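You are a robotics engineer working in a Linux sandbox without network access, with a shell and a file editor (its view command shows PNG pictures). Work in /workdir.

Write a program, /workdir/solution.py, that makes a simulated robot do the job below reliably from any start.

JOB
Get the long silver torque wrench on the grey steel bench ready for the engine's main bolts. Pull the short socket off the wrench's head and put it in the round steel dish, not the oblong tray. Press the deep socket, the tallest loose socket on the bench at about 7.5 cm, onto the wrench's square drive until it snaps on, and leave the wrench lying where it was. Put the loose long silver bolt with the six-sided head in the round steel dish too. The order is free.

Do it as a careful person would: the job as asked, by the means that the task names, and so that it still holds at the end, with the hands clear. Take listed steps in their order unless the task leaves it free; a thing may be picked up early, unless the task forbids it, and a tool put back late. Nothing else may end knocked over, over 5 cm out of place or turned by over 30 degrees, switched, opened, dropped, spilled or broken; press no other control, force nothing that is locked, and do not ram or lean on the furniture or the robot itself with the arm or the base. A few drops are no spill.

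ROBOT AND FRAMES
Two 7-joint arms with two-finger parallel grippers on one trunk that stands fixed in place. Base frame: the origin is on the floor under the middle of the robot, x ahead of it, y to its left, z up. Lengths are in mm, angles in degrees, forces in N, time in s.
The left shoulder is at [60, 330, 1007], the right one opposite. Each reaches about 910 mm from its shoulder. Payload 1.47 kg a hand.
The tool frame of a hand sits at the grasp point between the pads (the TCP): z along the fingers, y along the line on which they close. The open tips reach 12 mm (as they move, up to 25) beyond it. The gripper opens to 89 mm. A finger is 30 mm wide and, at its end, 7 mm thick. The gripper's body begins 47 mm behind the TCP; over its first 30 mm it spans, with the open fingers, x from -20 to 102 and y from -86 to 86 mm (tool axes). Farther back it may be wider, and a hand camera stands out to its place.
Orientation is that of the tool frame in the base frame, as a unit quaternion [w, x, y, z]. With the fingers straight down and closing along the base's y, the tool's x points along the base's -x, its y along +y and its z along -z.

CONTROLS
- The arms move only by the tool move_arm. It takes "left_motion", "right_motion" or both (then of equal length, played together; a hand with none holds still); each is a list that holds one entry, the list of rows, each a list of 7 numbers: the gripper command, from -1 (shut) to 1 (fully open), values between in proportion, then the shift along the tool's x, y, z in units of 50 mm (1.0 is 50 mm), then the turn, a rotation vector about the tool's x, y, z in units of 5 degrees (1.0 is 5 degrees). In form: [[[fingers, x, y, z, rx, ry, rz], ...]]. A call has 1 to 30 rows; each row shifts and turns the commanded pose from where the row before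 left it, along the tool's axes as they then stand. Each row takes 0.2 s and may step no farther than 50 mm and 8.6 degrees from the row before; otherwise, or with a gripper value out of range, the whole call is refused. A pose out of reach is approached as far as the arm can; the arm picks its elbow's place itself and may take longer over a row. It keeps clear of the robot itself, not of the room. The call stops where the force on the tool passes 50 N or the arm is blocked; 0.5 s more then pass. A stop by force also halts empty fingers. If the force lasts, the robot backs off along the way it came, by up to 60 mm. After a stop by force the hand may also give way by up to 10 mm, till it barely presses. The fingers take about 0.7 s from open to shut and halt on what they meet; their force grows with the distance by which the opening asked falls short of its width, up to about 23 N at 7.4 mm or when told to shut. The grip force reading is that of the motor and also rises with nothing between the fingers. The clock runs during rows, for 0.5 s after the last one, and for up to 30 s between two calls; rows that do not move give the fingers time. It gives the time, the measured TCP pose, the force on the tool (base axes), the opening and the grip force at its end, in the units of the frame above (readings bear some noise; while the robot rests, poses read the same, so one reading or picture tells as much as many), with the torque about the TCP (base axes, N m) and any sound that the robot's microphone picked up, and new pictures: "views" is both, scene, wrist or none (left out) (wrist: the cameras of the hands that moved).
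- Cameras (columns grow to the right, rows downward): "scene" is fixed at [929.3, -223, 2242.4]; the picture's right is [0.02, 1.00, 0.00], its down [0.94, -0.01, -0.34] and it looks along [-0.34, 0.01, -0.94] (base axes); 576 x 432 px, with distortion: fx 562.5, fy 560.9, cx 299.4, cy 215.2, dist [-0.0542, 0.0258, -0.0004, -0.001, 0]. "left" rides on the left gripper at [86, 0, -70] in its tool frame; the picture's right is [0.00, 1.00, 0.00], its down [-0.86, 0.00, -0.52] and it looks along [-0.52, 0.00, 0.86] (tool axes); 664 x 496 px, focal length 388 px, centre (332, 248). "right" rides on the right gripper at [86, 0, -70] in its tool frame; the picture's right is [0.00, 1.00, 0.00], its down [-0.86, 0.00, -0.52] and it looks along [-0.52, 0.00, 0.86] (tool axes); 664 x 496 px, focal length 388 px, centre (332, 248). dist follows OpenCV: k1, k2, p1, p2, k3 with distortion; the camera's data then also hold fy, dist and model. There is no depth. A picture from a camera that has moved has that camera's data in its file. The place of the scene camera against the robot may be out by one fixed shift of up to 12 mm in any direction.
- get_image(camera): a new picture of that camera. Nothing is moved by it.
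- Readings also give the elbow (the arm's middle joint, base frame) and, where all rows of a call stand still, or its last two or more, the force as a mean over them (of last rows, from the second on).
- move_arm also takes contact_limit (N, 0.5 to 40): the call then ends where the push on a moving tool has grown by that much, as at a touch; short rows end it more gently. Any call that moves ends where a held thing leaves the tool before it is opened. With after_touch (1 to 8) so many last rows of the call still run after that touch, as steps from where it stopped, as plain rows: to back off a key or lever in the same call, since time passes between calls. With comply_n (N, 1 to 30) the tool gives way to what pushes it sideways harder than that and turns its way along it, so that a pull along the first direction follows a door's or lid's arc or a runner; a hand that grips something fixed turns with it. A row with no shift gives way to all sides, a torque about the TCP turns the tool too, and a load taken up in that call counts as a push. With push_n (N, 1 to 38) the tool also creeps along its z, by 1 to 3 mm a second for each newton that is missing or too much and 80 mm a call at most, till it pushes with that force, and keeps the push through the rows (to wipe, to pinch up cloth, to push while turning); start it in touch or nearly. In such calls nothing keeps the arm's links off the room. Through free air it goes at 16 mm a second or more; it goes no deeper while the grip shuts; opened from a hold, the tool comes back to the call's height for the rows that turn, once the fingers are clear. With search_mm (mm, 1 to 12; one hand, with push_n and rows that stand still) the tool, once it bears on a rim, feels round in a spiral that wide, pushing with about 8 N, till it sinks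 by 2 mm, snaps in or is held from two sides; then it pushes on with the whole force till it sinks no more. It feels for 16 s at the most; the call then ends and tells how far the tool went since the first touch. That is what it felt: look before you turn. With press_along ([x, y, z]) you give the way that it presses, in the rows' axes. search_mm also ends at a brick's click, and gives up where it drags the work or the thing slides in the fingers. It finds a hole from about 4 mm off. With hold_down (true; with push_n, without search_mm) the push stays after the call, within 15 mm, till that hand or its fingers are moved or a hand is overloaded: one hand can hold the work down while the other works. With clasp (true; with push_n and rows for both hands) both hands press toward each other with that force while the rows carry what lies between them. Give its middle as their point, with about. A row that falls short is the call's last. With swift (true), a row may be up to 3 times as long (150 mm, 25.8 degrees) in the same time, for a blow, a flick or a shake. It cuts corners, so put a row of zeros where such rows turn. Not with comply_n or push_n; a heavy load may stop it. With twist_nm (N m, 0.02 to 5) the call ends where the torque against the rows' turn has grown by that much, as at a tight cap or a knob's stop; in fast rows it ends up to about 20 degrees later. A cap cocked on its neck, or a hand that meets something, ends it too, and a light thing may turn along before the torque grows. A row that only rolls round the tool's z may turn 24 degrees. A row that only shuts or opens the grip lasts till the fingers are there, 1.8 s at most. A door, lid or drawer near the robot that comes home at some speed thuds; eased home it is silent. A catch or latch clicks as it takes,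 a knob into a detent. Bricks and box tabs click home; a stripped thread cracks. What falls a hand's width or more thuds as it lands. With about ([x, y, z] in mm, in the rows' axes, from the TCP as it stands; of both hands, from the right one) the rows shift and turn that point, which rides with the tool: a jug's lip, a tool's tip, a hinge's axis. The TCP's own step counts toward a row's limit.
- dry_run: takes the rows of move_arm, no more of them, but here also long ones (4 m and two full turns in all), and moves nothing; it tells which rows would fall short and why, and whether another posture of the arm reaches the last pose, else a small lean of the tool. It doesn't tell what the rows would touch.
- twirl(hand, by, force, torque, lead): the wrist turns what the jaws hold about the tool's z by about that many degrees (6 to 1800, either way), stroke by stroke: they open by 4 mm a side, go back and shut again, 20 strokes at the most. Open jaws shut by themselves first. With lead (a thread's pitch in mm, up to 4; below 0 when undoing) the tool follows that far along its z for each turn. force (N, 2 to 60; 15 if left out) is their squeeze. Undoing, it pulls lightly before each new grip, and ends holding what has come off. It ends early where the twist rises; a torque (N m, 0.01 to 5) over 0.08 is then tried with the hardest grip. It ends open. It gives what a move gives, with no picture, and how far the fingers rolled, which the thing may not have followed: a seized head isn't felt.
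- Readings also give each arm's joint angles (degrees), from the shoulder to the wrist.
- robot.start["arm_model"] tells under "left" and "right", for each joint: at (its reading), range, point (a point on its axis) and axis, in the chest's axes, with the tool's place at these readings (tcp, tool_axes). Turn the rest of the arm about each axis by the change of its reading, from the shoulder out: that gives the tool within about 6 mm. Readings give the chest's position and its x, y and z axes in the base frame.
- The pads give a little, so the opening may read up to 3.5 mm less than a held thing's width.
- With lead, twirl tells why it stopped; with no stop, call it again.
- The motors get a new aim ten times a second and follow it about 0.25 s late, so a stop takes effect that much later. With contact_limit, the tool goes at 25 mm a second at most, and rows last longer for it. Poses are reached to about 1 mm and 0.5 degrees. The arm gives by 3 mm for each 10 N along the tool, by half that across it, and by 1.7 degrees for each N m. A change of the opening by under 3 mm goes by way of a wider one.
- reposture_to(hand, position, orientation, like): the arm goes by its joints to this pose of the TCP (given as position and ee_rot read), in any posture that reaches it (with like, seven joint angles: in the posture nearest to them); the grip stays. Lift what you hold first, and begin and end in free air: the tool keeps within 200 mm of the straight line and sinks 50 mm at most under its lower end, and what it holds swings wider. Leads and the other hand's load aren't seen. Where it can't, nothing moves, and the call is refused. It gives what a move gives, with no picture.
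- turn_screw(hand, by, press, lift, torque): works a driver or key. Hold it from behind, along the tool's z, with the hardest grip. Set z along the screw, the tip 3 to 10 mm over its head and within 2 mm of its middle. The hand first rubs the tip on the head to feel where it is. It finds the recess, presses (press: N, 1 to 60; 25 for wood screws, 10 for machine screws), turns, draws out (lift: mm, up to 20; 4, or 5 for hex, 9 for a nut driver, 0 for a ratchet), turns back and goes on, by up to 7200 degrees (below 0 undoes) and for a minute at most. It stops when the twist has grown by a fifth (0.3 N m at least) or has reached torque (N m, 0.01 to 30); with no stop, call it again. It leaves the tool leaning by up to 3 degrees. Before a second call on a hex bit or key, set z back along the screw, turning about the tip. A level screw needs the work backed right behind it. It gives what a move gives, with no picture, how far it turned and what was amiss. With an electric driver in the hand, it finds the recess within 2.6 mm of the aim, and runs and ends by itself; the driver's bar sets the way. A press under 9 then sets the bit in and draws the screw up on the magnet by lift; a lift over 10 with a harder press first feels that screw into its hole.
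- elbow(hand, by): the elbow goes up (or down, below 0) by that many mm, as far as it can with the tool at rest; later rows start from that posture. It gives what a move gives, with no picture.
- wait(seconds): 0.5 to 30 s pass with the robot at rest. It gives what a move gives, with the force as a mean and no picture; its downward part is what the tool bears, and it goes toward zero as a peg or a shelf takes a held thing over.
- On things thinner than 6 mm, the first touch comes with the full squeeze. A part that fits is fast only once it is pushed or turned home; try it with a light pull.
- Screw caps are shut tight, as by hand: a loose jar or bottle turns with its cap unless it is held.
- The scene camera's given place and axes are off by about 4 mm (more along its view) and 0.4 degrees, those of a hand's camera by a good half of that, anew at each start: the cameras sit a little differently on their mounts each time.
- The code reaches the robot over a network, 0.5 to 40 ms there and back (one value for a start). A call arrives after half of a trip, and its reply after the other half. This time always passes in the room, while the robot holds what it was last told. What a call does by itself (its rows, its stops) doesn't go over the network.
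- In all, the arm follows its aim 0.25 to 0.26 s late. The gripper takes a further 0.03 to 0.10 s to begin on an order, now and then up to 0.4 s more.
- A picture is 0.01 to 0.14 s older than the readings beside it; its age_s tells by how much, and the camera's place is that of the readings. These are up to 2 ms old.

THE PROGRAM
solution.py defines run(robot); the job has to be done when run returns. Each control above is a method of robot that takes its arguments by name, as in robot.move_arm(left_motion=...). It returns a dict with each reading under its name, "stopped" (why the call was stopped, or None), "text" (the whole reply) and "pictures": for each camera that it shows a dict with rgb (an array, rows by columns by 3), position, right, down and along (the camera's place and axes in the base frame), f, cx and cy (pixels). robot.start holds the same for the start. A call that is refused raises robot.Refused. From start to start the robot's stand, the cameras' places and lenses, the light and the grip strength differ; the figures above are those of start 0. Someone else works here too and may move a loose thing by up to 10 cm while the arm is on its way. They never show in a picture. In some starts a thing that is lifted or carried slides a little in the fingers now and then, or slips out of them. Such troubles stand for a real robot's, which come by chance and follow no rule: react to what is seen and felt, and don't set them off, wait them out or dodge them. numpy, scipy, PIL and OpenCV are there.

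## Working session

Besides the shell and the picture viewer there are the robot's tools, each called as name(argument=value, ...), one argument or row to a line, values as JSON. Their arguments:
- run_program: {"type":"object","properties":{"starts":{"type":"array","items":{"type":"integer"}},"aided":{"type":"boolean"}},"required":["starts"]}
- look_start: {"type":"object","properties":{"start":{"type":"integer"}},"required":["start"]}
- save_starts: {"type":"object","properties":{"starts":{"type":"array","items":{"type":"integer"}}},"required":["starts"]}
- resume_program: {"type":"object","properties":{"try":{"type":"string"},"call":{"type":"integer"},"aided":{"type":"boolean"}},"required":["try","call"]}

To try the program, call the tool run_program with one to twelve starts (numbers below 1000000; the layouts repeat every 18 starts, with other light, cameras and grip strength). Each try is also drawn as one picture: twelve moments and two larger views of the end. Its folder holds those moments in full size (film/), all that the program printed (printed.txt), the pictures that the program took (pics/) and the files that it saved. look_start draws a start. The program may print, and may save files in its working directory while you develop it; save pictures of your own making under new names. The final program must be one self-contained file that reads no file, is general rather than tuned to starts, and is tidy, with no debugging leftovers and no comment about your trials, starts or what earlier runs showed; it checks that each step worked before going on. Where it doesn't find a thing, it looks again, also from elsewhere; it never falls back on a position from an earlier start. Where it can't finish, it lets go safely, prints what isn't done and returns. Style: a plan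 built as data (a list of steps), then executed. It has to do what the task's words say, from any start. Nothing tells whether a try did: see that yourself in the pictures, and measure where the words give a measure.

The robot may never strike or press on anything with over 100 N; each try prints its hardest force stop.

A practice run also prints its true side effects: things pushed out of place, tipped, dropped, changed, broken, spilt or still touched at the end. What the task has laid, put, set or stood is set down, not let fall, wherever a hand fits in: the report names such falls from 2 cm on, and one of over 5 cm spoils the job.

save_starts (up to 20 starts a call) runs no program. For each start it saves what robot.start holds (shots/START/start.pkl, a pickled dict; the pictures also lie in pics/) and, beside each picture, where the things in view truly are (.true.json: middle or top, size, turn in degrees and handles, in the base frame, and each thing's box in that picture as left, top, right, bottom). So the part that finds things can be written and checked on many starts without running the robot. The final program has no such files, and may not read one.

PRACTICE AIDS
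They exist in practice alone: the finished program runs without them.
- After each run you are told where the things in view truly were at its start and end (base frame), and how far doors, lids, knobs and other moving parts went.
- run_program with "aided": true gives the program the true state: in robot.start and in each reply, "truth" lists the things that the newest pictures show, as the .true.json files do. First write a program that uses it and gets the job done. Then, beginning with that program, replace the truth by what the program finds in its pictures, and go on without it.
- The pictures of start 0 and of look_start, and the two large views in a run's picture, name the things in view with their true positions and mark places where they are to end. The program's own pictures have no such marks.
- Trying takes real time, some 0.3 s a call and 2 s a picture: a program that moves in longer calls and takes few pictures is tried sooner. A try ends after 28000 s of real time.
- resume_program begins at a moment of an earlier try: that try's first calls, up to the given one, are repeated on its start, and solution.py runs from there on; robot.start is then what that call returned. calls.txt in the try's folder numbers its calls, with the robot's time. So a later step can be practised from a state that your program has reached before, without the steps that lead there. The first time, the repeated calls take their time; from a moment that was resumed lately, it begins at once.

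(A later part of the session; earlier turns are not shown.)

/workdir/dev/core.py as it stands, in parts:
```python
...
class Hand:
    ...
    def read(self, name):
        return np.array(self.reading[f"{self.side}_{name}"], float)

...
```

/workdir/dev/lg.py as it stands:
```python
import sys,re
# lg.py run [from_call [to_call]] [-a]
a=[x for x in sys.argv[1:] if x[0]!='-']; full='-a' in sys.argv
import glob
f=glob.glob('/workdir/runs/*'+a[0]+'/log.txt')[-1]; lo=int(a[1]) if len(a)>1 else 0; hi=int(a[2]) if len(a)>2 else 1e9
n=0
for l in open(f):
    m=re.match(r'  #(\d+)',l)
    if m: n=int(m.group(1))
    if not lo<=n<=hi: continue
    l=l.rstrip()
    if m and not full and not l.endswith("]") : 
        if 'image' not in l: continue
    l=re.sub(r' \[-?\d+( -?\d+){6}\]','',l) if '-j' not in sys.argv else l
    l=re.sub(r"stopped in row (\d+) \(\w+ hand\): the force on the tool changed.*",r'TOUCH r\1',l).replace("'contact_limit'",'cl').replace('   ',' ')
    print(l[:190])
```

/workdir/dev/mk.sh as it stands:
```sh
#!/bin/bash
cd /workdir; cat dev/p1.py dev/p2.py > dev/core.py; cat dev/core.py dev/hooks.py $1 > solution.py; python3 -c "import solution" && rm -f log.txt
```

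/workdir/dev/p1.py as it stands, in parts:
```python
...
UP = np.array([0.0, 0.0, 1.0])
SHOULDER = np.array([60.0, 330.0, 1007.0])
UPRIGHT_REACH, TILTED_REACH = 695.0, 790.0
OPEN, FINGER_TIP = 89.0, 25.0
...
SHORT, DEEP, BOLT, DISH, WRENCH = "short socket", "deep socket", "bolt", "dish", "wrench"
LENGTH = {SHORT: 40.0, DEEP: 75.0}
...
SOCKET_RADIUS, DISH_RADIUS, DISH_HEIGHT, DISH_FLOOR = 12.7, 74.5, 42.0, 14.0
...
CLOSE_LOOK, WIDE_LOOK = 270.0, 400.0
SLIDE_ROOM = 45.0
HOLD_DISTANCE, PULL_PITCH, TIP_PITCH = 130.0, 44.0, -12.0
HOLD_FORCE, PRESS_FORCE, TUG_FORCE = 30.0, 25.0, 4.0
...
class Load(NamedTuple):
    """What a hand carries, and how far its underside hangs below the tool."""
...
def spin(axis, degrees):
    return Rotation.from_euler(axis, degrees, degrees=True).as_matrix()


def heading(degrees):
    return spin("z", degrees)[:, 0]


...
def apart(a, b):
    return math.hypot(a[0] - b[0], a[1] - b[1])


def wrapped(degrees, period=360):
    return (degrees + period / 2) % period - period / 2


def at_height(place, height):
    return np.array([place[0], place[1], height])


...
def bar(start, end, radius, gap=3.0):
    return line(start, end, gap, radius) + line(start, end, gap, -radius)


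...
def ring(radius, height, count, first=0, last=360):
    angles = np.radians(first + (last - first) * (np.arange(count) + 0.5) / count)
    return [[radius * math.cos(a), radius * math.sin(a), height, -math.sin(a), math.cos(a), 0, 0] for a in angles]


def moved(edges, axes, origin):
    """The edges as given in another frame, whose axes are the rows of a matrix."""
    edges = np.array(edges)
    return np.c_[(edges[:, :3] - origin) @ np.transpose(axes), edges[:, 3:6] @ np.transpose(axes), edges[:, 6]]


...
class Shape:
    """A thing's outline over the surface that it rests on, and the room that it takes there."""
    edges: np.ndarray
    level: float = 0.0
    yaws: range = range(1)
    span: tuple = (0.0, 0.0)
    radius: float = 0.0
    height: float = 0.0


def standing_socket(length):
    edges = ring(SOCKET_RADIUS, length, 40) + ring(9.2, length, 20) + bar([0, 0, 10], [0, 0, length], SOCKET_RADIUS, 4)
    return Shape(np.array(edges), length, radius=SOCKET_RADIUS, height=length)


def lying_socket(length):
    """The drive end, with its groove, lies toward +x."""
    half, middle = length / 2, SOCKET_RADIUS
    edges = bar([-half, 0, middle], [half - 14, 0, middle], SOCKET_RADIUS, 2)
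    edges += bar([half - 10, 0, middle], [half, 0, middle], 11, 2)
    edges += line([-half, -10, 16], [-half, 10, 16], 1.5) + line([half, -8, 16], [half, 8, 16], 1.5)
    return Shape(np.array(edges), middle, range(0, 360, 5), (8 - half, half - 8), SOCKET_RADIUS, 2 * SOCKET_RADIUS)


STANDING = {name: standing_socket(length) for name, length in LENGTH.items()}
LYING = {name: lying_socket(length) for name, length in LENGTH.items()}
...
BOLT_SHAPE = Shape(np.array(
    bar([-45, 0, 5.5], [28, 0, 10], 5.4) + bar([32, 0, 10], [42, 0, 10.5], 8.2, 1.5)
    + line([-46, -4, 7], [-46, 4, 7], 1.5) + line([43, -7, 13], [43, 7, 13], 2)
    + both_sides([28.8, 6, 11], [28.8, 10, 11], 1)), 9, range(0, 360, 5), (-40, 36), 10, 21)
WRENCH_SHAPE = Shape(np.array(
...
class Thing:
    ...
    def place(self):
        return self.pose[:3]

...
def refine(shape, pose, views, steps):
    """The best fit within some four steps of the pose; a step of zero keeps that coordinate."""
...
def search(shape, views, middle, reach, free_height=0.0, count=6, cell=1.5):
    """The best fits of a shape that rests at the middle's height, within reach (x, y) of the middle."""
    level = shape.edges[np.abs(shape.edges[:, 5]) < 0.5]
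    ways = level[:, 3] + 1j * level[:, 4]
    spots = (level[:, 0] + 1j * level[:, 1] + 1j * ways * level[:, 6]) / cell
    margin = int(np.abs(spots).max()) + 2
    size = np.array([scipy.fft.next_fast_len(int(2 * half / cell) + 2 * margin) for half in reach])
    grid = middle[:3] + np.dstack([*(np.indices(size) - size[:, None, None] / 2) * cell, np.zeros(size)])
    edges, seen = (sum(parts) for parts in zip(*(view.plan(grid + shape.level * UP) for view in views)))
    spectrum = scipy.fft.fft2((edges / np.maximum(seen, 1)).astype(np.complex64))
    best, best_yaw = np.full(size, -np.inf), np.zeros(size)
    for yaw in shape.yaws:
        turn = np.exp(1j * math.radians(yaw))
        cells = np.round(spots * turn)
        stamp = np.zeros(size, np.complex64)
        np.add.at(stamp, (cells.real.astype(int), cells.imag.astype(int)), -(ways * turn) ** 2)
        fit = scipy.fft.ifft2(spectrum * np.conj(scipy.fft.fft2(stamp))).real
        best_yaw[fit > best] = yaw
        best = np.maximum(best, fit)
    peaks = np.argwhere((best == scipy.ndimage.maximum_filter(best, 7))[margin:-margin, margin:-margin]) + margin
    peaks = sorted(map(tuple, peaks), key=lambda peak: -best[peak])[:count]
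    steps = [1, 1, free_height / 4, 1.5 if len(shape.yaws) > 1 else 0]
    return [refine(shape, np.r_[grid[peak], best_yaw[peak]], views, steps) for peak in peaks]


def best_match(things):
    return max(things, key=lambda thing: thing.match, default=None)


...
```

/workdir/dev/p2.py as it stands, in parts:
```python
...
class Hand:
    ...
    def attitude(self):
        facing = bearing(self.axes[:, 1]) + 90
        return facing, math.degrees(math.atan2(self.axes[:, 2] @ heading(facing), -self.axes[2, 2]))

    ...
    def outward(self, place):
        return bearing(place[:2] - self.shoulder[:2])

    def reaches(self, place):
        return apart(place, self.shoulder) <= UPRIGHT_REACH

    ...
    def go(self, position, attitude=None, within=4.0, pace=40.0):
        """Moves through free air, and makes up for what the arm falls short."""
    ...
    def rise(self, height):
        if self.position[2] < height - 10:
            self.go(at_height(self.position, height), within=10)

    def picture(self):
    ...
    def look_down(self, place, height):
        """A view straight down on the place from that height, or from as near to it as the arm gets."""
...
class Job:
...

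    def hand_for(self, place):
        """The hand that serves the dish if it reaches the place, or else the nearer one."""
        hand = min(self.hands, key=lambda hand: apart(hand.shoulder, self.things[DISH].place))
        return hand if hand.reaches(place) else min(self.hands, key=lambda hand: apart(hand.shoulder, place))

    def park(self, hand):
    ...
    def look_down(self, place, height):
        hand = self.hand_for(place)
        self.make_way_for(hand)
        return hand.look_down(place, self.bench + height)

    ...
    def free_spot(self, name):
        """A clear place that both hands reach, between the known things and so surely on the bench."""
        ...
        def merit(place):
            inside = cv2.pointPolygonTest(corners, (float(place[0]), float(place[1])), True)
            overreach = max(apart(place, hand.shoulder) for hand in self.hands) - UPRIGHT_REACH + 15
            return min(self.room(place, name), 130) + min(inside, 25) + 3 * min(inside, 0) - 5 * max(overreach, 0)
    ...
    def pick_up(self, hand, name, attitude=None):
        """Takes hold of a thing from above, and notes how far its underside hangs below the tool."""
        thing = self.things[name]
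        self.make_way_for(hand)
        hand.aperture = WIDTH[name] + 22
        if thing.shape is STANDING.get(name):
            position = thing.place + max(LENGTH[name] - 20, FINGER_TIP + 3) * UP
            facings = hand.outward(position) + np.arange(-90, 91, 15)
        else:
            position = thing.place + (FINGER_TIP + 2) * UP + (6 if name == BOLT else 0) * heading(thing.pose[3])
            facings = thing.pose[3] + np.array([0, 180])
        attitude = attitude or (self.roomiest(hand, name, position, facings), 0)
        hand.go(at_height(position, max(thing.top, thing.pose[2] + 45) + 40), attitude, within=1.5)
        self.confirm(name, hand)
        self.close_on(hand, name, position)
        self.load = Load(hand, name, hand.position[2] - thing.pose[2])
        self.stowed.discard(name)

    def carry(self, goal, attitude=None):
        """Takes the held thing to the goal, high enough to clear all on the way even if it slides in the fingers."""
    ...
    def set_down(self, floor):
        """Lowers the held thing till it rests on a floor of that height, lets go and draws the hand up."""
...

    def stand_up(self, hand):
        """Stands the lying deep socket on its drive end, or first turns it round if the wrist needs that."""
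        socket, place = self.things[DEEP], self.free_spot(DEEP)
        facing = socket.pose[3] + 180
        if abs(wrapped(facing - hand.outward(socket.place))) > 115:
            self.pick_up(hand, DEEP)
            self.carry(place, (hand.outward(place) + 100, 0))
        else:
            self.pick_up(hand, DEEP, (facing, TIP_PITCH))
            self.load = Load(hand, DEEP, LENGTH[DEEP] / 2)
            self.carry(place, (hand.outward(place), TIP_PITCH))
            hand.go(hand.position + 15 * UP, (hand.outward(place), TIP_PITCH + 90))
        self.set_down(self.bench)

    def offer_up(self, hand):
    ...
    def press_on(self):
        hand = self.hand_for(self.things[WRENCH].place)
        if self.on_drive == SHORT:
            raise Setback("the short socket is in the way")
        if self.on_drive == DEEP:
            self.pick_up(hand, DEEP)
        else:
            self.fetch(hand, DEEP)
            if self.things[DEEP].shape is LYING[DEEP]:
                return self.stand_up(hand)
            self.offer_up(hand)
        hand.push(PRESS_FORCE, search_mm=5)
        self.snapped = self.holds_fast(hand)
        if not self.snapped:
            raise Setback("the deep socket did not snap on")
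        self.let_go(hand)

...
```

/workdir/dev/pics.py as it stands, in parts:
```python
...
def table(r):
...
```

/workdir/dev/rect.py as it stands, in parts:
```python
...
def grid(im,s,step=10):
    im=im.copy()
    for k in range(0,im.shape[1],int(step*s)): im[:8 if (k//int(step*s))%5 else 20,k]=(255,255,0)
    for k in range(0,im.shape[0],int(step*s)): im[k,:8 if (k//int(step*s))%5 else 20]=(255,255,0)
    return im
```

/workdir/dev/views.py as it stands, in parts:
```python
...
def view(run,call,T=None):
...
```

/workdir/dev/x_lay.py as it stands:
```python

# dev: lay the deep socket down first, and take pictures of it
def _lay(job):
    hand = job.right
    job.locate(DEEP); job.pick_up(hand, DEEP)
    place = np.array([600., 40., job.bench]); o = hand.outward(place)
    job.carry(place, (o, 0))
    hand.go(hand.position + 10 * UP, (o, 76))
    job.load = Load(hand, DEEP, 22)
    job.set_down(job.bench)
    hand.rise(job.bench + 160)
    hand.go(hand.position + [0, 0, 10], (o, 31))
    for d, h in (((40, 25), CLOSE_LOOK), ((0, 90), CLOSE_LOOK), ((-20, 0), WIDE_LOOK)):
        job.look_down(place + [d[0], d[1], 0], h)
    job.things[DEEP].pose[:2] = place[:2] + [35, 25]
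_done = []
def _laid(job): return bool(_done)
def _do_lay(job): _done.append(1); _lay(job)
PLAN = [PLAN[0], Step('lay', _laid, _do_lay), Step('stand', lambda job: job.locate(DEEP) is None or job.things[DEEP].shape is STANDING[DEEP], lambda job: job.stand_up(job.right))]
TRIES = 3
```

View /tmp/a.png

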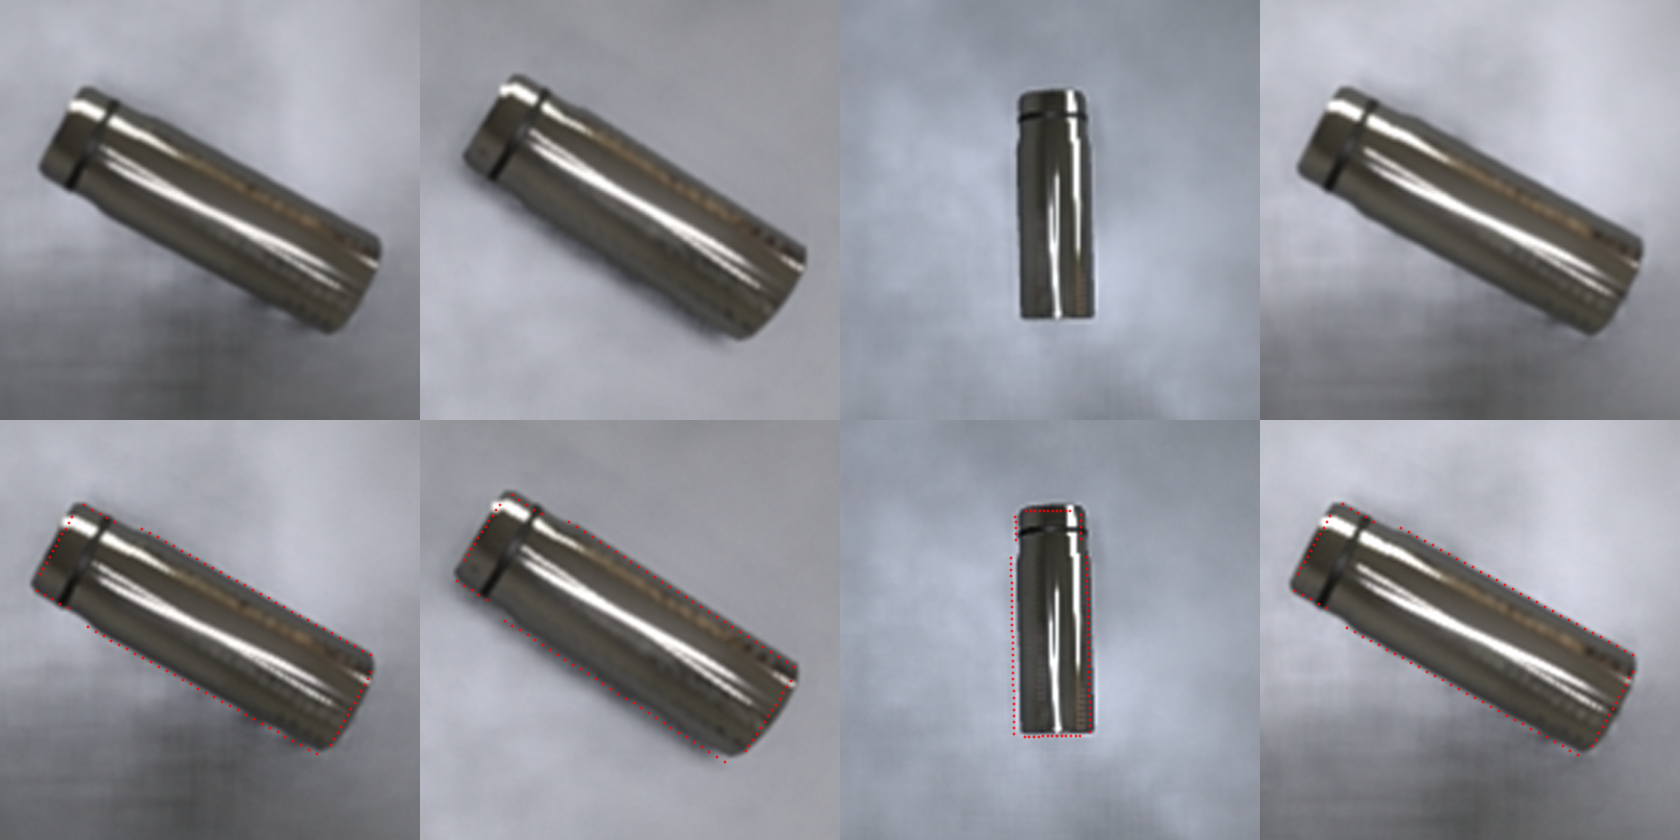

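```bash
cd /workdir/dev; python3 - <<'E'
p=open('p1.py').read()
a=p.index('def lying_socket'); b=p.index('STANDING = ')
p=p[:a]+'''def lying_socket(length):
    """The drive end, with its groove, lies toward +x."""
    half, middle = length / 2, SOCKET_RADIUS
    edges = [bar([-half, 0, middle], [half - 16, 0, middle], 12.3, length / 22)]
    for x, radius in ((-half, 12), (-half + 0.5, 12), (half, 11), (half - 7, 11.4), (half - 8.8, 11.4)):
        edges.append(moved(ring(radius, 0, 12, 25, 155), [[0, 0, 1], [1, 0, 0], [0, 1, 0]], [0, -middle, -x]))
    return Shape(np.vstack(edges), 16, range(0, 360, 5), (8 - half, half - 8), middle, 2 * middle, flips=(0, 180))


'''+p[b:]
p=p.replace("    height: float = 0.0\n","    height: float = 0.0\n    flips: tuple = (0,)\n")
p=p.replace("    return [refine(shape, np.r_[grid[peak], best_yaw[peak]], views, steps) for peak in peaks]","    return [refine(shape, np.r_[grid[peak], best_yaw[peak] + flip], views, steps)\n            for peak in peaks for flip in shape.flips]")
open('p1.py','w').write(p)
E
./mk.sh dev/x_lay.py; cat > t_ly.py <<'E'
from views import *
import re
run='013_start2'; T=pics.table(run)
for c in (33,35,38,41):
    v=view(run,c,T); h=v.place[2]-800
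    f=sorted(search(LYING[DEEP],[v],at_height(v.place,800),(0.55*h,0.7*h)),key=lambda t:-t.match)
    print(c,[(np.round(t.pose[[0,1,3]]).tolist(),round(t.match,2)) for t in f[:4]])
T=pics.table('012_start10'); v=view('012_start10',131,T)
print([(np.round(t.pose[[0,1,3]]).tolist(),round(t.match,2)) for t in sorted(search(LYING[DEEP],[v],at_height(v.place,800),(150,190)),key=lambda t:-t.match)[:4]])
for run in ('012_start1','012_start11','012_start13','012_start4'):
    T=pics.table(run); out=[]
    for c,e in T.items():
        if 950<e['tcp'][2]<980 and e['width']>80:
            v=view(run,c,T); r=[]
            for sh in (LYING[DEEP],LYING[SHORT],BOLT_SHAPE):
                f=best_match(t for t in search(sh,[v],at_height(v.place,800),(150,190)) if t.pose[0]<760 and (sh is not BOLT_SHAPE or apart(t.pose,e['truth']['spare main bolt'])>30))
                r.append('%.2f@%d,%d'%(f.match,*f.pose[:2]) if f else '-')
            out.append(r)
    for k in range(3): print(run,k,sorted([o[k] for o in out])[::-1][:4])
E
python3 t_ly.py
```

```text
33 [([616.0, 53.0, 37.0], 0.7), ([609.0, 48.0, 217.0], 0.56), ([616.0, 53.0, 217.0], 0.54), ([623.0, 58.0, 36.0], 0.45)]
35 [([616.0, 53.0, 37.0], 0.69), ([609.0, 48.0, 217.0], 0.56), ([616.0, 53.0, 218.0], 0.52), ([493.0, 106.0, 271.0], 0.42)]
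38 [([617.0, 52.0, 38.0], 0.68), ([610.0, 47.0, 217.0], 0.58), ([617.0, 52.0, 216.0], 0.48), ([659.0, -152.0, 115.0], 0.46)]
41 [([616.0, 53.0, 37.0], 0.73), ([609.0, 48.0, 217.0], 0.56), ([616.0, 53.0, 217.0], 0.53), ([493.0, 46.0, 272.0], 0.46)]
[([663.0, -542.0, 270.0], 0.43), ([663.0, -544.0, 448.0], 0.42), ([663.0, -535.0, 90.0], 0.37), ([650.0, -541.0, 258.0], 0.34)]
012_start1 0 ['0.53@668,-111', '0.52@660,-113', '0.51@663,-112', '0.50@671,-112']
012_start1 1 ['0.67@668,-130', '0.64@660,-131', '0.61@667,-131', '0.60@669,-100']
012_start1 2 ['0.69@664,-329', '0.67@664,-331', '0.65@665,-285', '0.65@663,-200']
012_start11 0 ['0.61@578,-315', '0.57@663,-493', '0.48@665,-110', '0.47@669,-111']
012_start11 1 ['0.60@660,-131', '0.59@666,-128', '0.56@674,-98', '0.56@666,-130']
012_start11 2 ['0.67@663,-339', '0.67@660,-338', '0.64@665,-491', '0.63@662,-213']
012_start13 0 ['0.57@578,-369', '0.53@659,-162', '0.50@662,-159', '0.50@658,-161']
012_start13 1 ['0.69@665,-149', '0.58@662,-179', '0.56@660,-180', '0.56@659,-180']
012_start13 2 ['0.69@659,-337', '0.66@669,-227', '0.64@666,-226', '0.64@664,-228']
012_start4 0 ['0.56@659,-112', '0.53@662,-112', '0.52@662,-112', '0.49@665,-107']
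012_start4 1 ['0.63@665,-126', '0.63@660,-132', '0.59@667,-98', '0.59@659,-130']
012_start4 2 ['0.65@660,-292', '0.63@664,-282', '0.61@668,-178', '0.61@662,-180']
```

```bash
cd /workdir/dev; cat > ed.py <<'E'
def sub(f, *pairs):
    s=open('/workdir/dev/'+f).read()
    for a,b in zip(pairs[::2],pairs[1::2]):
        assert s.count(a)==1,(s.count(a),a)
        s=s.replace(a,b)
    open('/workdir/dev/'+f,'w').write(s)
E
python3 - <<'E'
from ed import sub
sub('p1.py',
'''    """A thing's outline over the surface that it rests on, and the room that it takes there."""''',
'''    """A thing's outline over the surface that it rests on, the room that it takes, and where to grasp it."""''',
"    flips: tuple = (0,)\n","    grasp: tuple = (0.0, 0.0, 0.0)\n    flips: tuple = (0,)\n",
"    return Shape(np.array(edges), length, radius=SOCKET_RADIUS, height=length)",
"    grasp = 0, 0, max(length - 20, FINGER_TIP + 3)\n    return Shape(np.array(edges), length, radius=SOCKET_RADIUS, height=length, grasp=grasp)",
"    return Shape(np.vstack(edges), 16, range(0, 360, 5), (8 - half, half - 8), middle, 2 * middle, flips=(0, 180))",
"    grasp = min(25 - half, 0), 0, FINGER_TIP + 2\n    return Shape(np.vstack(edges), 16, range(0, 360, 5), (8 - half, half - 8), middle, 2 * middle, grasp, (0, 180))",
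"9, range(0, 360, 5), (-40, 36), 10, 21)","9, range(0, 360, 5), (-40, 36), 10, 21, (6, 0, FINGER_TIP + 2))",
"130.0, 44.0, -12.0","130.0, 44.0, -8.0",
"UPRIGHT_REACH, TILTED_REACH = 695.0, 790.0","EASY_REACH, UPRIGHT_REACH, TILTED_REACH = 650.0, 695.0, 790.0")
sub('p2.py',
'''        if thing.shape is STANDING.get(name):
            position = thing.place + max(LENGTH[name] - 20, FINGER_TIP + 3) * UP
            facings = hand.outward(position) + np.arange(-90, 91, 15)
        else:
            position = thing.place + (FINGER_TIP + 2) * UP + (6 if name == BOLT else 0) * heading(thing.pose[3])
            facings = thing.pose[3] + np.array([0, 180])
''','''        position = thing.place + spin("z", thing.pose[3]) @ thing.shape.grasp
        if thing.shape is STANDING.get(name):
            facings = hand.outward(position) + np.arange(-90, 91, 15)
        else:
            facings = thing.pose[3] + np.array([0, 180])
''',
'''            self.go(at_height(self.position, height), within=10)
''','''            stretch = max(apart(self.position, self.shoulder) - EASY_REACH, 0)
            self.go(at_height(self.position - stretch * heading(self.outward(self.position)), height), within=10)
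''',
"for hand in self.hands) - UPRIGHT_REACH + 15","for hand in self.hands) - EASY_REACH",
'''    def stand_up(self, hand):
        """Stands the lying deep socket on its drive end, or first turns it round if the wrist needs that."""
        socket, place = self.things[DEEP], self.free_spot(DEEP)
        facing = socket.pose[3] + 180
        if abs(wrapped(facing - hand.outward(socket.place))) > 115:
            self.pick_up(hand, DEEP)
            self.carry(place, (hand.outward(place) + 100, 0))
        else:
            self.pick_up(hand, DEEP, (facing, TIP_PITCH))
            self.load = Load(hand, DEEP, LENGTH[DEEP] / 2)
            self.carry(place, (hand.outward(place), TIP_PITCH))
            hand.go(hand.position + 15 * UP, (hand.outward(place), TIP_PITCH + 90))
        self.set_down(self.bench)
''','''    def stand_up(self):
        """Stands the lying deep socket on its drive end, or first lays it so that the arm can do that."""
        socket, place = self.things[DEEP], self.free_spot(DEEP)
        hand, facing = self.nearer_hand(socket.place), socket.pose[3] + 180
        twist = abs(wrapped(facing - hand.outward(socket.place)))
        if twist < 120 and apart(socket.place, hand.shoulder) < EASY_REACH:
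            self.pick_up(hand, DEEP, (facing, TIP_PITCH))
            self.load = Load(hand, DEEP, LENGTH[DEEP] / 2 - socket.shape.grasp[0])
            self.carry(place, (hand.outward(place), 20))
            hand.go(hand.position, (hand.outward(place), TIP_PITCH + 90))
        else:
            self.pick_up(hand, DEEP)
            wrong_way = abs(wrapped(hand.attitude[0] - facing)) > 90
            self.carry(place, (wrapped(hand.outward(place), 360) - hand.sign * 110 if wrong_way else 0, 0))
        self.set_down(self.bench)
''',
"                return self.stand_up(hand)","                return self.stand_up()",
'''    def hand_for(self, place):
        """The hand that serves the dish if it reaches the place, or else the nearer one."""
        hand = min(self.hands, key=lambda hand: apart(hand.shoulder, self.things[DISH].place))
        return hand if hand.reaches(place) else min(self.hands, key=lambda hand: apart(hand.shoulder, place))
''','''    def nearer_hand(self, place):
        return min(self.hands, key=lambda hand: apart(hand.shoulder, place))

    def hand_for(self, place):
        """The hand that serves the dish if it reaches the place, or else the nearer one."""
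        hand = self.nearer_hand(self.things[DISH].place)
        return hand if hand.reaches(place) else self.nearer_hand(place)
''')
sub('p2.py',"(wrapped(hand.outward(place), 360) - hand.sign * 110 if wrong_way else 0, 0)","(hand.outward(place) - 110 * hand.sign if wrong_way else 0, 0)")
sub('x_lay.py',"job.stand_up(job.right)","job.stand_up()","TRIES = 3","TRIES = 4",
"    for d, h in (((40, 25), CLOSE_LOOK), ((0, 90), CLOSE_LOOK), ((-20, 0), WIDE_LOOK)):\n        job.look_down(place + [d[0], d[1], 0], h)\n","",
"    place = np.array([600., 40., job.bench]); o = hand.outward(place)","    place = np.array([600., 0., job.bench]); o = hand.outward(place) + (-50 if job.things[WRENCH].pose[1] < -170 else 0)")
E
./mk.sh dev/x_lay.py
```

```text
(no output)
```

run_program(
  starts=[2,3],
  aided=true,
)

```text
start 2: the program ran to its end; ended at 123 s after 49 calls; force stops 0; side effects: none; picture: runs/014_start2/film.png
truly, at the start (base frame, mm): torque wrench middle [660.0, -303.0, 818.0], turned -90.0 degrees; spare main bolt middle [569.0, 312.0, 808.0], turned 0.0 degrees; steel parts dish middle [559.0, -365.0, 821.0], turned -90.0 degrees; deep socket middle [570.0, -230.0, 837.0], turned -90.0 degrees; socket middle [660.0, -150.0, 845.0], turned -90.0 degrees; torque setting grip middle [660.0, -541.0, 815.0], turned to 200.0 degrees (shut 0.0, open 300.0)
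truly, at the end (base frame, mm): torque wrench middle [660.0, -303.0, 818.0], turned -90.0 degrees; spare main bolt middle [569.0, 312.0, 808.0], turned 0.0 degrees; steel parts dish middle [559.0, -365.0, 821.0], turned -90.0 degrees; torque setting grip middle [660.0, -541.0, 815.0], turned to 200.0 degrees (shut 0.0, open 300.0); socket middle [660.0, -150.0, 845.0], turned -90.0 degrees
truly, parts that move: torque setting grip turns from 0 (shut) to 300 (open) degrees: 200 at the start, 200 to 200 on the way, 200 at the end; fastener drawer slides from 0 (shut) to 360 (open) mm: 0 at the start, 0 to 0 on the way, 0 at the end; gasket drawer slides from 0 (shut) to 360 (open) mm: 0 at the start, 0 to 0 on the way, 0 at the end
All done.

start 3: the program ran to its end; ended at 151 s after 64 calls; force stops 0; side effects: none; picture: runs/014_start3/film.png
truly, at the start (base frame, mm): torque wrench middle [660.0, -353.0, 818.0], turned -90.0 degrees; spare main bolt middle [569.0, 262.0, 808.0], turned 0.0 degrees; steel parts dish middle [559.0, -415.0, 821.0], turned -90.0 degrees; deep socket middle [570.0, -280.0, 837.0], turned -90.0 degrees; socket middle [660.0, -200.0, 845.0], turned -90.0 degrees; torque setting grip middle [660.0, -591.0, 815.0], turned to 200.0 degrees (shut 0.0, open 300.0)
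truly, at the end (base frame, mm): torque wrench middle [660.0, -353.0, 818.0], turned -90.0 degrees; spare main bolt middle [569.0, 262.0, 808.0], turned 0.0 degrees; steel parts dish middle [559.0, -415.0, 821.0], turned -90.0 degrees; torque setting grip middle [660.0, -591.0, 815.0], turned to 200.0 degrees (shut 0.0, open 300.0); socket middle [660.0, -200.0, 845.0], turned -90.0 degrees
truly, parts that move: torque setting grip turns from 0 (shut) to 300 (open) degrees: 200 at the start, 200 to 200 on the way, 200 at the end; fastener drawer slides from 0 (shut) to 360 (open) mm: 0 at the start, 0 to 0 on the way, 0 at the end; gasket drawer slides from 0 (shut) to 360 (open) mm: 0 at the start, 0 to 0 on the way, 0 at the end
All done.
```

```bash
cd /workdir; python3 dev/lg.py 014_start2 28 60 -a -j | grep -v "image\|best" | cut -c1-130; echo; python3 dev/lg.py 014_start3 28 70 -a -j | grep  "TRUTH\|= \|^>" | cut -c1-130
```

```text
  #28 t79 move r n6  [602.3 1.4 893.1] F[-1.0 -0.6 -0.2] w40.2 g0 [64 48 -39 128 -4 -64 30]
  TRUTH deep socket [617 14 813 -58 90]
  #29 t80 move r n4  [601.7 2.3 962.5] F[-0.0 0.1 0.0] w40.2 g0 [68 36 -44 131 -9 -56 28]
  #30 t83 move r n9  [600.6 0.9 972.2] F[-0.1 -0.1 -0.1] w40.2 g0 [-8 17 41 112 -23 25 16]
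> locate deep socket
  #31 t84 move r n3  [604.9 5.9 967.5] F[0.3 0.2 -0.0] w88.7 g0 [-6 19 40 110 -25 25 17]
 = spot deep socket deep socket1 [617.0 14.1 801.6 31.3] 0.70
> stand_up
 = free_spot deep socket [590.  -10.  801.625]
> pick_up deep socket
  #33 t87 repo r n0  [459.9 -420.3 1097.7] F[0.1 0.3 0.0] w88.7 g0 [-16 -36 0 139 12 47 -22]
  #34 t92 move l n24  [606.5 6.1 884.1] F[0.1 -0.3 -0.5] w47.6 g0 [23 35 13 84 -17 60 -107]
  #35 t93 move l n3  [606.4 8.4 887.6] F[0.3 -0.2 0.1] w47.6 g0 [23 34 13 85 -17 59 -107]
> confirm deep socket
   fit confirm deep socket1 [615.9 13.3 801.6 32.2] 0.52
  #37 t97 move l n15 {cl: 4.0} [606.5 8.4 829.1] F[0.2 0.5 0.0] w47.6 g0 [23 38 12 88 -19 52 -105]
  #38 t98 move l n1  [606.5 8.3 829.2] F[-0.2 -0.1 -0.1] w25.6 g21 [23 38 12 88 -19 52 -105]
  TRUTH deep socket [617 14 813 -59 90]
> carry
  #39 t100 move l n7  [606.7 10.1 895.3] F[-0.1 0.2 -1.0] w25.6 g21 [22 33 14 85 -17 60 -107]
  TRUTH deep socket [617 16 879 -59 90]
  #40 t104 move l n20  [590.6 -11.8 897.1] F[0.0 -0.1 -1.1] w25.6 g21 [35 22 -2 107 2 31 -1]
  TRUTH deep socket [588 -10 877 58 61]
  #41 t107 move l n11  [590.2 -10.7 897.3] F[0.2 0.3 -0.8] w25.6 g21 [30 44 4 126 0 -73 -3]
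  TRUTH deep socket [604 -19 885 61 1]
> set_down
  #42 t110 move l n15 {cl: 3} [590.1 -10.6 849.6] F[0.4 -0.2 -0.4] w25.6 g21 [30 53 4 122 0 -77 -3] ["TOUCH r14
  TRUTH deep socket [604 -19 838 61 1]
  #43 t111 move l n1  [589.1 -10.3 849.7] F[0.1 -0.1 0.1] w41.3 g0 [30 53 4 122 0 -77 -3]
  TRUTH deep socket [605 -19 837 61 0]
  #44 t113 move l n6  [590.8 -11.3 909.1] F[1.1 -0.4 0.8] w41.3 g0 [30 42 4 127 1 -71 -3]
> locate deep socket
  #45 t114 move l n4  [589.2 -11.6 973.3] F[0.0 0.1 0.3] w41.3 g0 [29 31 5 131 1 -64 -3]
  #46 t117 repo l n0  [459.6 420.1 1097.2] F[-0.4 -0.2 0.2] w41.3 g0 [-16 -36 0 140 12 47 -22]
  #47 t121 move r n13  [556.4 -32.3 964.1] F[0.4 0.3 -0.1] w88.7 g0 [-0 5 32 125 -6 20 4]
 = spot deep socket deep socket0 [605.0 -19.4 801.6 0.0] 0.75
> clear_hands
  #49 t123 repo r n0  [459.6 -420.7 1097.4] F[0.5 0.5 0.0] w88.7 g0 [-17 -36 0 140 12 47 -22]
 = bench 801.625
cpu 41.2495654

  TRUTH deep socket [617 -2 813 -108 90]
> locate deep socket
 = spot deep socket deep socket1 [617.2 -1.0 802.2 341.7] 0.73
 = spot deep socket deep socket1 [617.0 -0.7 802.2 341.3] 0.77
> stand_up
 = free_spot deep socket [590.   -40.   802.20833333]
> pick_up deep socket
> confirm deep socket
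  TRUTH deep socket [618 -1 813 -109 90]
> carry
  TRUTH deep socket [620 -1 859 -109 89]
  TRUTH deep socket [578 -29 856 48 89]
> set_down
  TRUTH deep socket [578 -30 813 48 90]
> locate deep socket
 = spot deep socket deep socket1 [579.0 -29.5 802.2 138.1] 0.84
> stand_up
 = free_spot deep socket [590.   -40.   802.20833333]
> pick_up deep socket
> confirm deep socket
> carry
  TRUTH deep socket [579 -29 880 48 90]
  TRUTH deep socket [587 -41 876 121 62]
  TRUTH deep socket [604 -31 885 122 0]
> set_down
  TRUTH deep socket [605 -32 838 122 0]
  TRUTH deep socket [605 -32 837 122 0]
> locate deep socket
 = spot deep socket deep socket0 [605.3 -31.6 802.2 0.0] 0.76
> clear_hands
 = bench 802.2083333333334
```

```bash
cd /workdir/dev; ./mk.sh
```

```text
(no output)
```

run_program(
  starts=[1,4,7,10,14,16,17,19],
  aided=true,
)

```text
start 1: the program ran to its end; ended at 509 s after 301 calls; force stops 0; side effects: none; picture: runs/015_start1/film.png
truly, at the start (base frame, mm): torque wrench middle [660.0, -253.0, 818.0], turned -90.0 degrees; spare main bolt middle [569.0, 362.0, 808.0], turned 0.0 degrees; steel parts dish middle [559.0, -315.0, 821.0], turned -90.0 degrees; deep socket middle [570.0, -180.0, 837.0], turned -90.0 degrees; socket middle [660.0, -100.0, 845.0], turned -90.0 degrees; torque setting grip middle [660.0, -491.0, 815.0], turned to 200.0 degrees (shut 0.0, open 300.0)
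truly, at the end (base frame, mm): torque wrench middle [663.0, -251.0, 818.0], turned -90.0 degrees; spare main bolt middle [577.0, -327.0, 822.0], turned -180.0 degrees; steel parts dish middle [559.0, -315.0, 821.0], turned -90.0 degrees; torque setting grip middle [662.0, -489.0, 815.0], turned to 200.1 degrees (shut 0.0, open 300.0); deep socket middle [664.0, -98.0, 862.0], turned -109.0 degrees
truly, parts that move: torque setting grip turns from 0 (shut) to 300 (open) degrees: 200 at the start, 200 to 200.3 on the way, 200.1 at the end; fastener drawer slides from 0 (shut) to 360 (open) mm: 0 at the start, 0 to 0 on the way, 0 at the end; gasket drawer slides from 0 (shut) to 360 (open) mm: 0 at the start, 0 to 0 on the way, 0 at the end; ratchet reverse lever turns from -25 (shut) to 25 (open) degrees: -25 at the start, -25 to -25 on the way, -25 at the end
Setback in 'press the deep socket onto the drive': the right hand stopped in row 8 (right hand): the held thing left the tool; the commanded pose is now the measured one
Setback in 'put the short socket in the dish': the right hand stopped in row 12 (right hand): the held thing left the tool; the commanded pose is now the measured one
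Setback in 'put the short socket in the dish': the fingers met something over the short socket
Setback in 'put the short socket in the dish': the fingers met something over the short socket
Setback in 'put the short socket in the dish': the fingers met something over the short socket
Setback in 'put the short socket in the dish': the fingers met something over the short socket
Setback in 'put the short socket in the dish': the fingers met something over the short socket
Setback in 'put the short socket in the dish': the fingers met something over the short socket
Setback in 'put the short socket in the dish': the fingers met something over the short socket
Setback in 'see that the short socket is still in the dish': the fingers met something over the short socket
Setback in 'see that the short socket is still in the dish': the fingers met something over the short socket
Setback in 'see that the short socket is still in the dish': the fingers met something over the short socket
Setback in 'see that the short socket is still in the dish': the fingers met something over the short socket
Setback in 'see that the short socket is still in the dish': the fingers met something over the short socket
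Setback in 'see that the short socket is still in the dish': the fingers met something over the short socket
Setback in 'see that the short socket is still in the dish': the fingers met something over the short socket
Setback in 'see that the short socket is still in the dish': the fingers met something over the short socket
Not done: put the short socket in the dish; see that the short socket is still in the dish

start 4: the program ran to its end; ended at 525 s after 299 calls; force stops 0; side effects: none; picture: runs/015_start4/film.png
truly, at the start (base frame, mm): torque wrench middle [660.0, -253.0, 818.0], turned -90.0 degrees; spare main bolt middle [569.0, 362.0, 808.0], turned 0.0 degrees; steel parts dish middle [559.0, -315.0, 821.0], turned -90.0 degrees; deep socket middle [570.0, -180.0, 837.0], turned -90.0 degrees; socket middle [660.0, -100.0, 845.0], turned -90.0 degrees
truly, at the end (base frame, mm): torque wrench middle [665.0, -250.0, 818.0], turned -91.0 degrees; spare main bolt middle [576.0, -327.0, 822.0], turned -180.0 degrees; steel parts dish middle [559.0, -315.0, 821.0], turned -90.0 degrees; torque setting grip middle [663.0, -488.0, 815.0], turned to 200.1 degrees (shut 0.0, open 300.0); deep socket middle [666.0, -97.0, 862.0], turned -107.0 degrees
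truly, parts that move: torque setting grip turns from 0 (shut) to 300 (open) degrees: 200 at the start, 200 to 200.3 on the way, 200.1 at the end; fastener drawer slides from 0 (shut) to 360 (open) mm: 0 at the start, 0 to 0 on the way, 0 at the end; gasket drawer slides from 0 (shut) to 360 (open) mm: 0 at the start, 0 to 0 on the way, 0 at the end; ratchet reverse lever turns from -25 (shut) to 25 (open) degrees: -25 at the start, -25 to -25 on the way, -25 at the end
Setback in 'pull the short socket off the wrench': the short socket slipped out of the fingers
Setback in clearing the hands: the left hand stopped in row 1 (left hand): the held thing left the tool; the commanded pose is now the measured one
Setback in 'put the short socket in the dish': the right hand stopped in row 8 (right hand): the held thing left the tool; the commanded pose is now the measured one
Setback in 'put the short socket in the dish': the right hand stopped in row 13 (right hand): the held thing left the tool; the commanded pose is now the measured one
Setback in 'put the short socket in the dish': the fingers met something over the short socket
Setback in 'put the short socket in the dish': the fingers met something over the short socket
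Setback in 'put the short socket in the dish': the fingers met something over the short socket
Setback in 'put the short socket in the dish': the fingers met something over the short socket
Setback in 'put the short socket in the dish': the fingers met something over the short socket
Setback in 'put the short socket in the dish': the fingers met something over the short socket
Setback in 'see that the short socket is still in the dish': the fingers met something over the short socket
Setback in 'see that the short socket is still in the dish': the fingers met something over the short socket
Setback in 'see that the short socket is still in the dish': the fingers met something over the short socket
Setback in 'see that the short socket is still in the dish': the fingers met something over the short socket
Setback in 'see that the short socket is still in the dish': the fingers met something over the short socket
Setback in 'see that the short socket is still in the dish': the fingers met something over the short socket
Setback in 'see that the short socket is still in the dish': the fingers met something over the short socket
Setback in 'see that the short socket is still in the dish': the fingers met something over the short socket
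Not done: put the short socket in the dish; see that the short socket is still in the dish

start 7: the program ran to its end; ended at 260 s after 131 calls; force stops 0; side effects: none; picture: runs/015_start7/film.png
truly, at the start (base frame, mm): torque wrench middle [660.0, -253.0, 818.0], turned -90.0 degrees; spare main bolt middle [569.0, 362.0, 808.0], turned 0.0 degrees; steel parts dish middle [559.0, -315.0, 821.0], turned -90.0 degrees; deep socket middle [570.0, -180.0, 837.0], turned -90.0 degrees; socket middle [660.0, -100.0, 845.0], turned -90.0 degrees; torque setting grip middle [660.0, -491.0, 815.0], turned to 200.0 degrees (shut 0.0, open 300.0)
truly, at the end (base frame, mm): torque wrench middle [663.0, -252.0, 818.0], turned -90.0 degrees; spare main bolt middle [546.0, -324.0, 822.0], turned -178.0 degrees; steel parts dish middle [559.0, -315.0, 821.0], turned -90.0 degrees; socket middle [592.0, -314.0, 834.0], turned -123.0 degrees; torque setting grip middle [661.0, -490.0, 815.0], turned to 200.1 degrees (shut 0.0, open 300.0); deep socket middle [663.0, -99.0, 862.0], turned -107.0 degrees
truly, parts that move: torque setting grip turns from 0 (shut) to 300 (open) degrees: 200 at the start, 200 to 200.2 on the way, 200.1 at the end; fastener drawer slides from 0 (shut) to 360 (open) mm: 0 at the start, 0 to 0 on the way, 0 at the end; gasket drawer slides from 0 (shut) to 360 (open) mm: 0 at the start, 0 to 0 on the way, 0 at the end; ratchet reverse lever turns from -25 (shut) to 25 (open) degrees: -25 at the start, -25 to -25 on the way, -25 at the end
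All done.

start 10: the program ran to its end; ended at 264 s after 129 calls; force stops 0; side effects: none; picture: runs/015_start10/film.png
truly, at the start (base frame, mm): torque wrench middle [660.0, -303.0, 818.0], turned -90.0 degrees; spare main bolt middle [569.0, 312.0, 808.0], turned 0.0 degrees; steel parts dish middle [559.0, -365.0, 821.0], turned -90.0 degrees; deep socket middle [570.0, -230.0, 837.0], turned -90.0 degrees; socket middle [660.0, -150.0, 845.0], turned -90.0 degrees; torque setting grip middle [660.0, -541.0, 815.0], turned to 200.0 degrees (shut 0.0, open 300.0); fastener drawer middle [691.0, -345.0, 682.0], slid to 0.0 (shut 0.0, open 360.0)
truly, at the end (base frame, mm): torque wrench middle [661.0, -303.0, 818.0], turned -90.0 degrees; spare main bolt middle [544.0, -370.0, 822.0], turned 177.0 degrees; steel parts dish middle [559.0, -365.0, 821.0], turned -90.0 degrees; socket middle [593.0, -366.0, 834.0], turned -125.0 degrees; torque setting grip middle [662.0, -541.0, 815.0], turned to 200.2 degrees (shut 0.0, open 300.0); deep socket middle [661.0, -150.0, 862.0], turned -103.0 degrees
truly, parts that move: torque setting grip turns from 0 (shut) to 300 (open) degrees: 200 at the start, 200 to 200.3 on the way, 200.2 at the end; fastener drawer slides from 0 (shut) to 360 (open) mm: 0 at the start, 0 to 0 on the way, 0 at the end; gasket drawer slides from 0 (shut) to 360 (open) mm: 0 at the start, 0 to 0 on the way, 0 at the end; ratchet reverse lever turns from -25 (shut) to 25 (open) degrees: -25 at the start, -25 to -25 on the way, -25 at the end
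All done.

start 14: the program ran to its end; ended at 276 s after 137 calls; force stops 0; side effects: none; picture: runs/015_start14/film.png
truly, at the start (base frame, mm): torque wrench middle [660.0, -303.0, 818.0], turned -90.0 degrees; spare main bolt middle [569.0, 312.0, 808.0], turned 0.0 degrees; steel parts dish middle [559.0, -365.0, 821.0], turned -90.0 degrees; deep socket middle [570.0, -230.0, 837.0], turned -90.0 degrees; socket middle [660.0, -150.0, 845.0], turned -90.0 degrees
truly, at the end (base frame, mm): torque wrench middle [665.0, -299.0, 818.0], turned -91.0 degrees; spare main bolt middle [544.0, -371.0, 822.0], turned 177.0 degrees; steel parts dish middle [559.0, -365.0, 821.0], turned -90.0 degrees; socket middle [593.0, -366.0, 834.0], turned -125.0 degrees; torque setting grip middle [662.0, -537.0, 815.0], turned to 200.2 degrees (shut 0.0, open 300.0); deep socket middle [667.0, -146.0, 862.0], turned -103.0 degrees
truly, parts that move: torque setting grip turns from 0 (shut) to 300 (open) degrees: 200 at the start, 200 to 200.3 on the way, 200.2 at the end; fastener drawer slides from 0 (shut) to 360 (open) mm: 0 at the start, 0 to 0 on the way, 0 at the end; gasket drawer slides from 0 (shut) to 360 (open) mm: 0 at the start, 0 to 0 on the way, 0 at the end; ratchet reverse lever turns from -25 (shut) to 25 (open) degrees: -25 at the start, -25 to -25 on the way, -25 at the end
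Setback in 'put the bolt in the dish': the bolt is not seen under the hand
All done.

start 16: the program ran to its end; ended at 269 s after 129 calls; force stops 0; side effects: none; picture: runs/015_start16/film.png
truly, at the start (base frame, mm): torque wrench middle [660.0, -303.0, 818.0], turned -90.0 degrees; spare main bolt middle [569.0, 312.0, 808.0], turned 0.0 degrees; steel parts dish middle [559.0, -365.0, 821.0], turned -90.0 degrees; socket middle [660.0, -150.0, 845.0], turned -90.0 degrees
truly, at the end (base frame, mm): torque wrench middle [667.0, -303.0, 818.0], turned -91.0 degrees; spare main bolt middle [545.0, -355.0, 822.0], turned -5.0 degrees; steel parts dish middle [559.0, -365.0, 821.0], turned -90.0 degrees; socket middle [593.0, -368.0, 834.0], turned -124.0 degrees; torque setting grip middle [661.0, -541.0, 815.0], turned to 200.1 degrees (shut 0.0, open 300.0); deep socket middle [670.0, -150.0, 862.0], turned -106.0 degrees
truly, parts that move: torque setting grip turns from 0 (shut) to 300 (open) degrees: 200 at the start, 200 to 200.3 on the way, 200.1 at the end; fastener drawer slides from 0 (shut) to 360 (open) mm: 0 at the start, 0 to 0 on the way, 0 at the end; gasket drawer slides from 0 (shut) to 360 (open) mm: 0 at the start, 0 to 0 on the way, 0 at the end
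All done.

start 17: the program ran to its end; ended at 359 s after 197 calls; force stops 0; side effects: none; picture: runs/015_start17/film.png
truly, at the start (base frame, mm): torque wrench middle [660.0, -303.0, 818.0], turned -90.0 degrees; spare main bolt middle [569.0, 312.0, 808.0], turned 0.0 degrees; steel parts dish middle [559.0, -365.0, 821.0], turned -90.0 degrees; deep socket middle [570.0, -230.0, 837.0], turned -90.0 degrees; socket middle [660.0, -150.0, 845.0], turned -90.0 degrees; torque setting grip middle [660.0, -541.0, 815.0], turned to 200.0 degrees (shut 0.0, open 300.0)
truly, at the end (base frame, mm): torque wrench middle [664.0, -304.0, 818.0], turned -91.0 degrees; spare main bolt middle [541.0, -374.0, 822.0], turned -2.0 degrees; steel parts dish middle [559.0, -365.0, 821.0], turned -90.0 degrees; socket middle [593.0, -367.0, 826.0], turned 88.0 degrees; torque setting grip middle [662.0, -542.0, 815.0], turned to 200.2 degrees (shut 0.0, open 300.0); deep socket middle [666.0, -151.0, 862.0], turned -103.0 degrees
truly, parts that move: torque setting grip turns from 0 (shut) to 300 (open) degrees: 200 at the start, 200 to 200.2 on the way, 200.2 at the end; fastener drawer slides from 0 (shut) to 360 (open) mm: 0 at the start, 0 to 0 on the way, 0 at the end; gasket drawer slides from 0 (shut) to 360 (open) mm: 0 at the start, 0 to 0 on the way, 0 at the end; ratchet reverse lever turns from -25 (shut) to 25 (open) degrees: -25 at the start, -25 to -25 on the way, -25 at the end
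Setback in 'pull the short socket off the wrench': the left hand stopped in row 10 (left hand): the held thing left the tool; the commanded pose is now the measured one
Setback in 'put the short socket in the dish': the right hand stopped in row 12 (right hand): the held thing left the tool; the commanded pose is now the measured one
Setback in 'put the short socket in the dish': the right hand stopped in row 8 (right hand): the held thing left the tool; the commanded pose is now the measured one
Setback in 'put the bolt in the dish': the left hand stopped in row 10 (left hand): the held thing left the tool; the commanded pose is now the measured one
Setback in 'put the bolt in the dish': the right hand stopped in row 8 (right hand): the held thing left the tool; the commanded pose is now the measured one
Setback in 'put the bolt in the dish': the right hand stopped in row 17 (right hand): the held thing left the tool; the commanded pose is now the measured one
All done.

start 19: the program ran to its end; ended at 260 s after 131 calls; force stops 0; side effects: none; picture: runs/015_start19/film.png
truly, at the start (base frame, mm): torque wrench middle [660.0, -253.0, 818.0], turned -90.0 degrees; spare main bolt middle [569.0, 362.0, 808.0], turned 0.0 degrees; steel parts dish middle [559.0, -315.0, 821.0], turned -90.0 degrees; deep socket middle [570.0, -180.0, 837.0], turned -90.0 degrees; socket middle [660.0, -100.0, 845.0], turned -90.0 degrees
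truly, at the end (base frame, mm): torque wrench middle [662.0, -252.0, 818.0], turned -90.0 degrees; spare main bolt middle [544.0, -306.0, 822.0], turned -2.0 degrees; steel parts dish middle [559.0, -315.0, 821.0], turned -90.0 degrees; socket middle [594.0, -315.0, 834.0], turned -124.0 degrees; torque setting grip middle [661.0, -490.0, 815.0], turned to 200.2 degrees (shut 0.0, open 300.0); deep socket middle [663.0, -99.0, 862.0], turned -107.0 degrees
truly, parts that move: torque setting grip turns from 0 (shut) to 300 (open) degrees: 200 at the start, 200 to 200.3 on the way, 200.2 at the end; fastener drawer slides from 0 (shut) to 360 (open) mm: 0 at the start, 0 to 0 on the way, 0 at the end; gasket drawer slides from 0 (shut) to 360 (open) mm: 0 at the start, 0 to 0 on the way, 0 at the end
All done.
```

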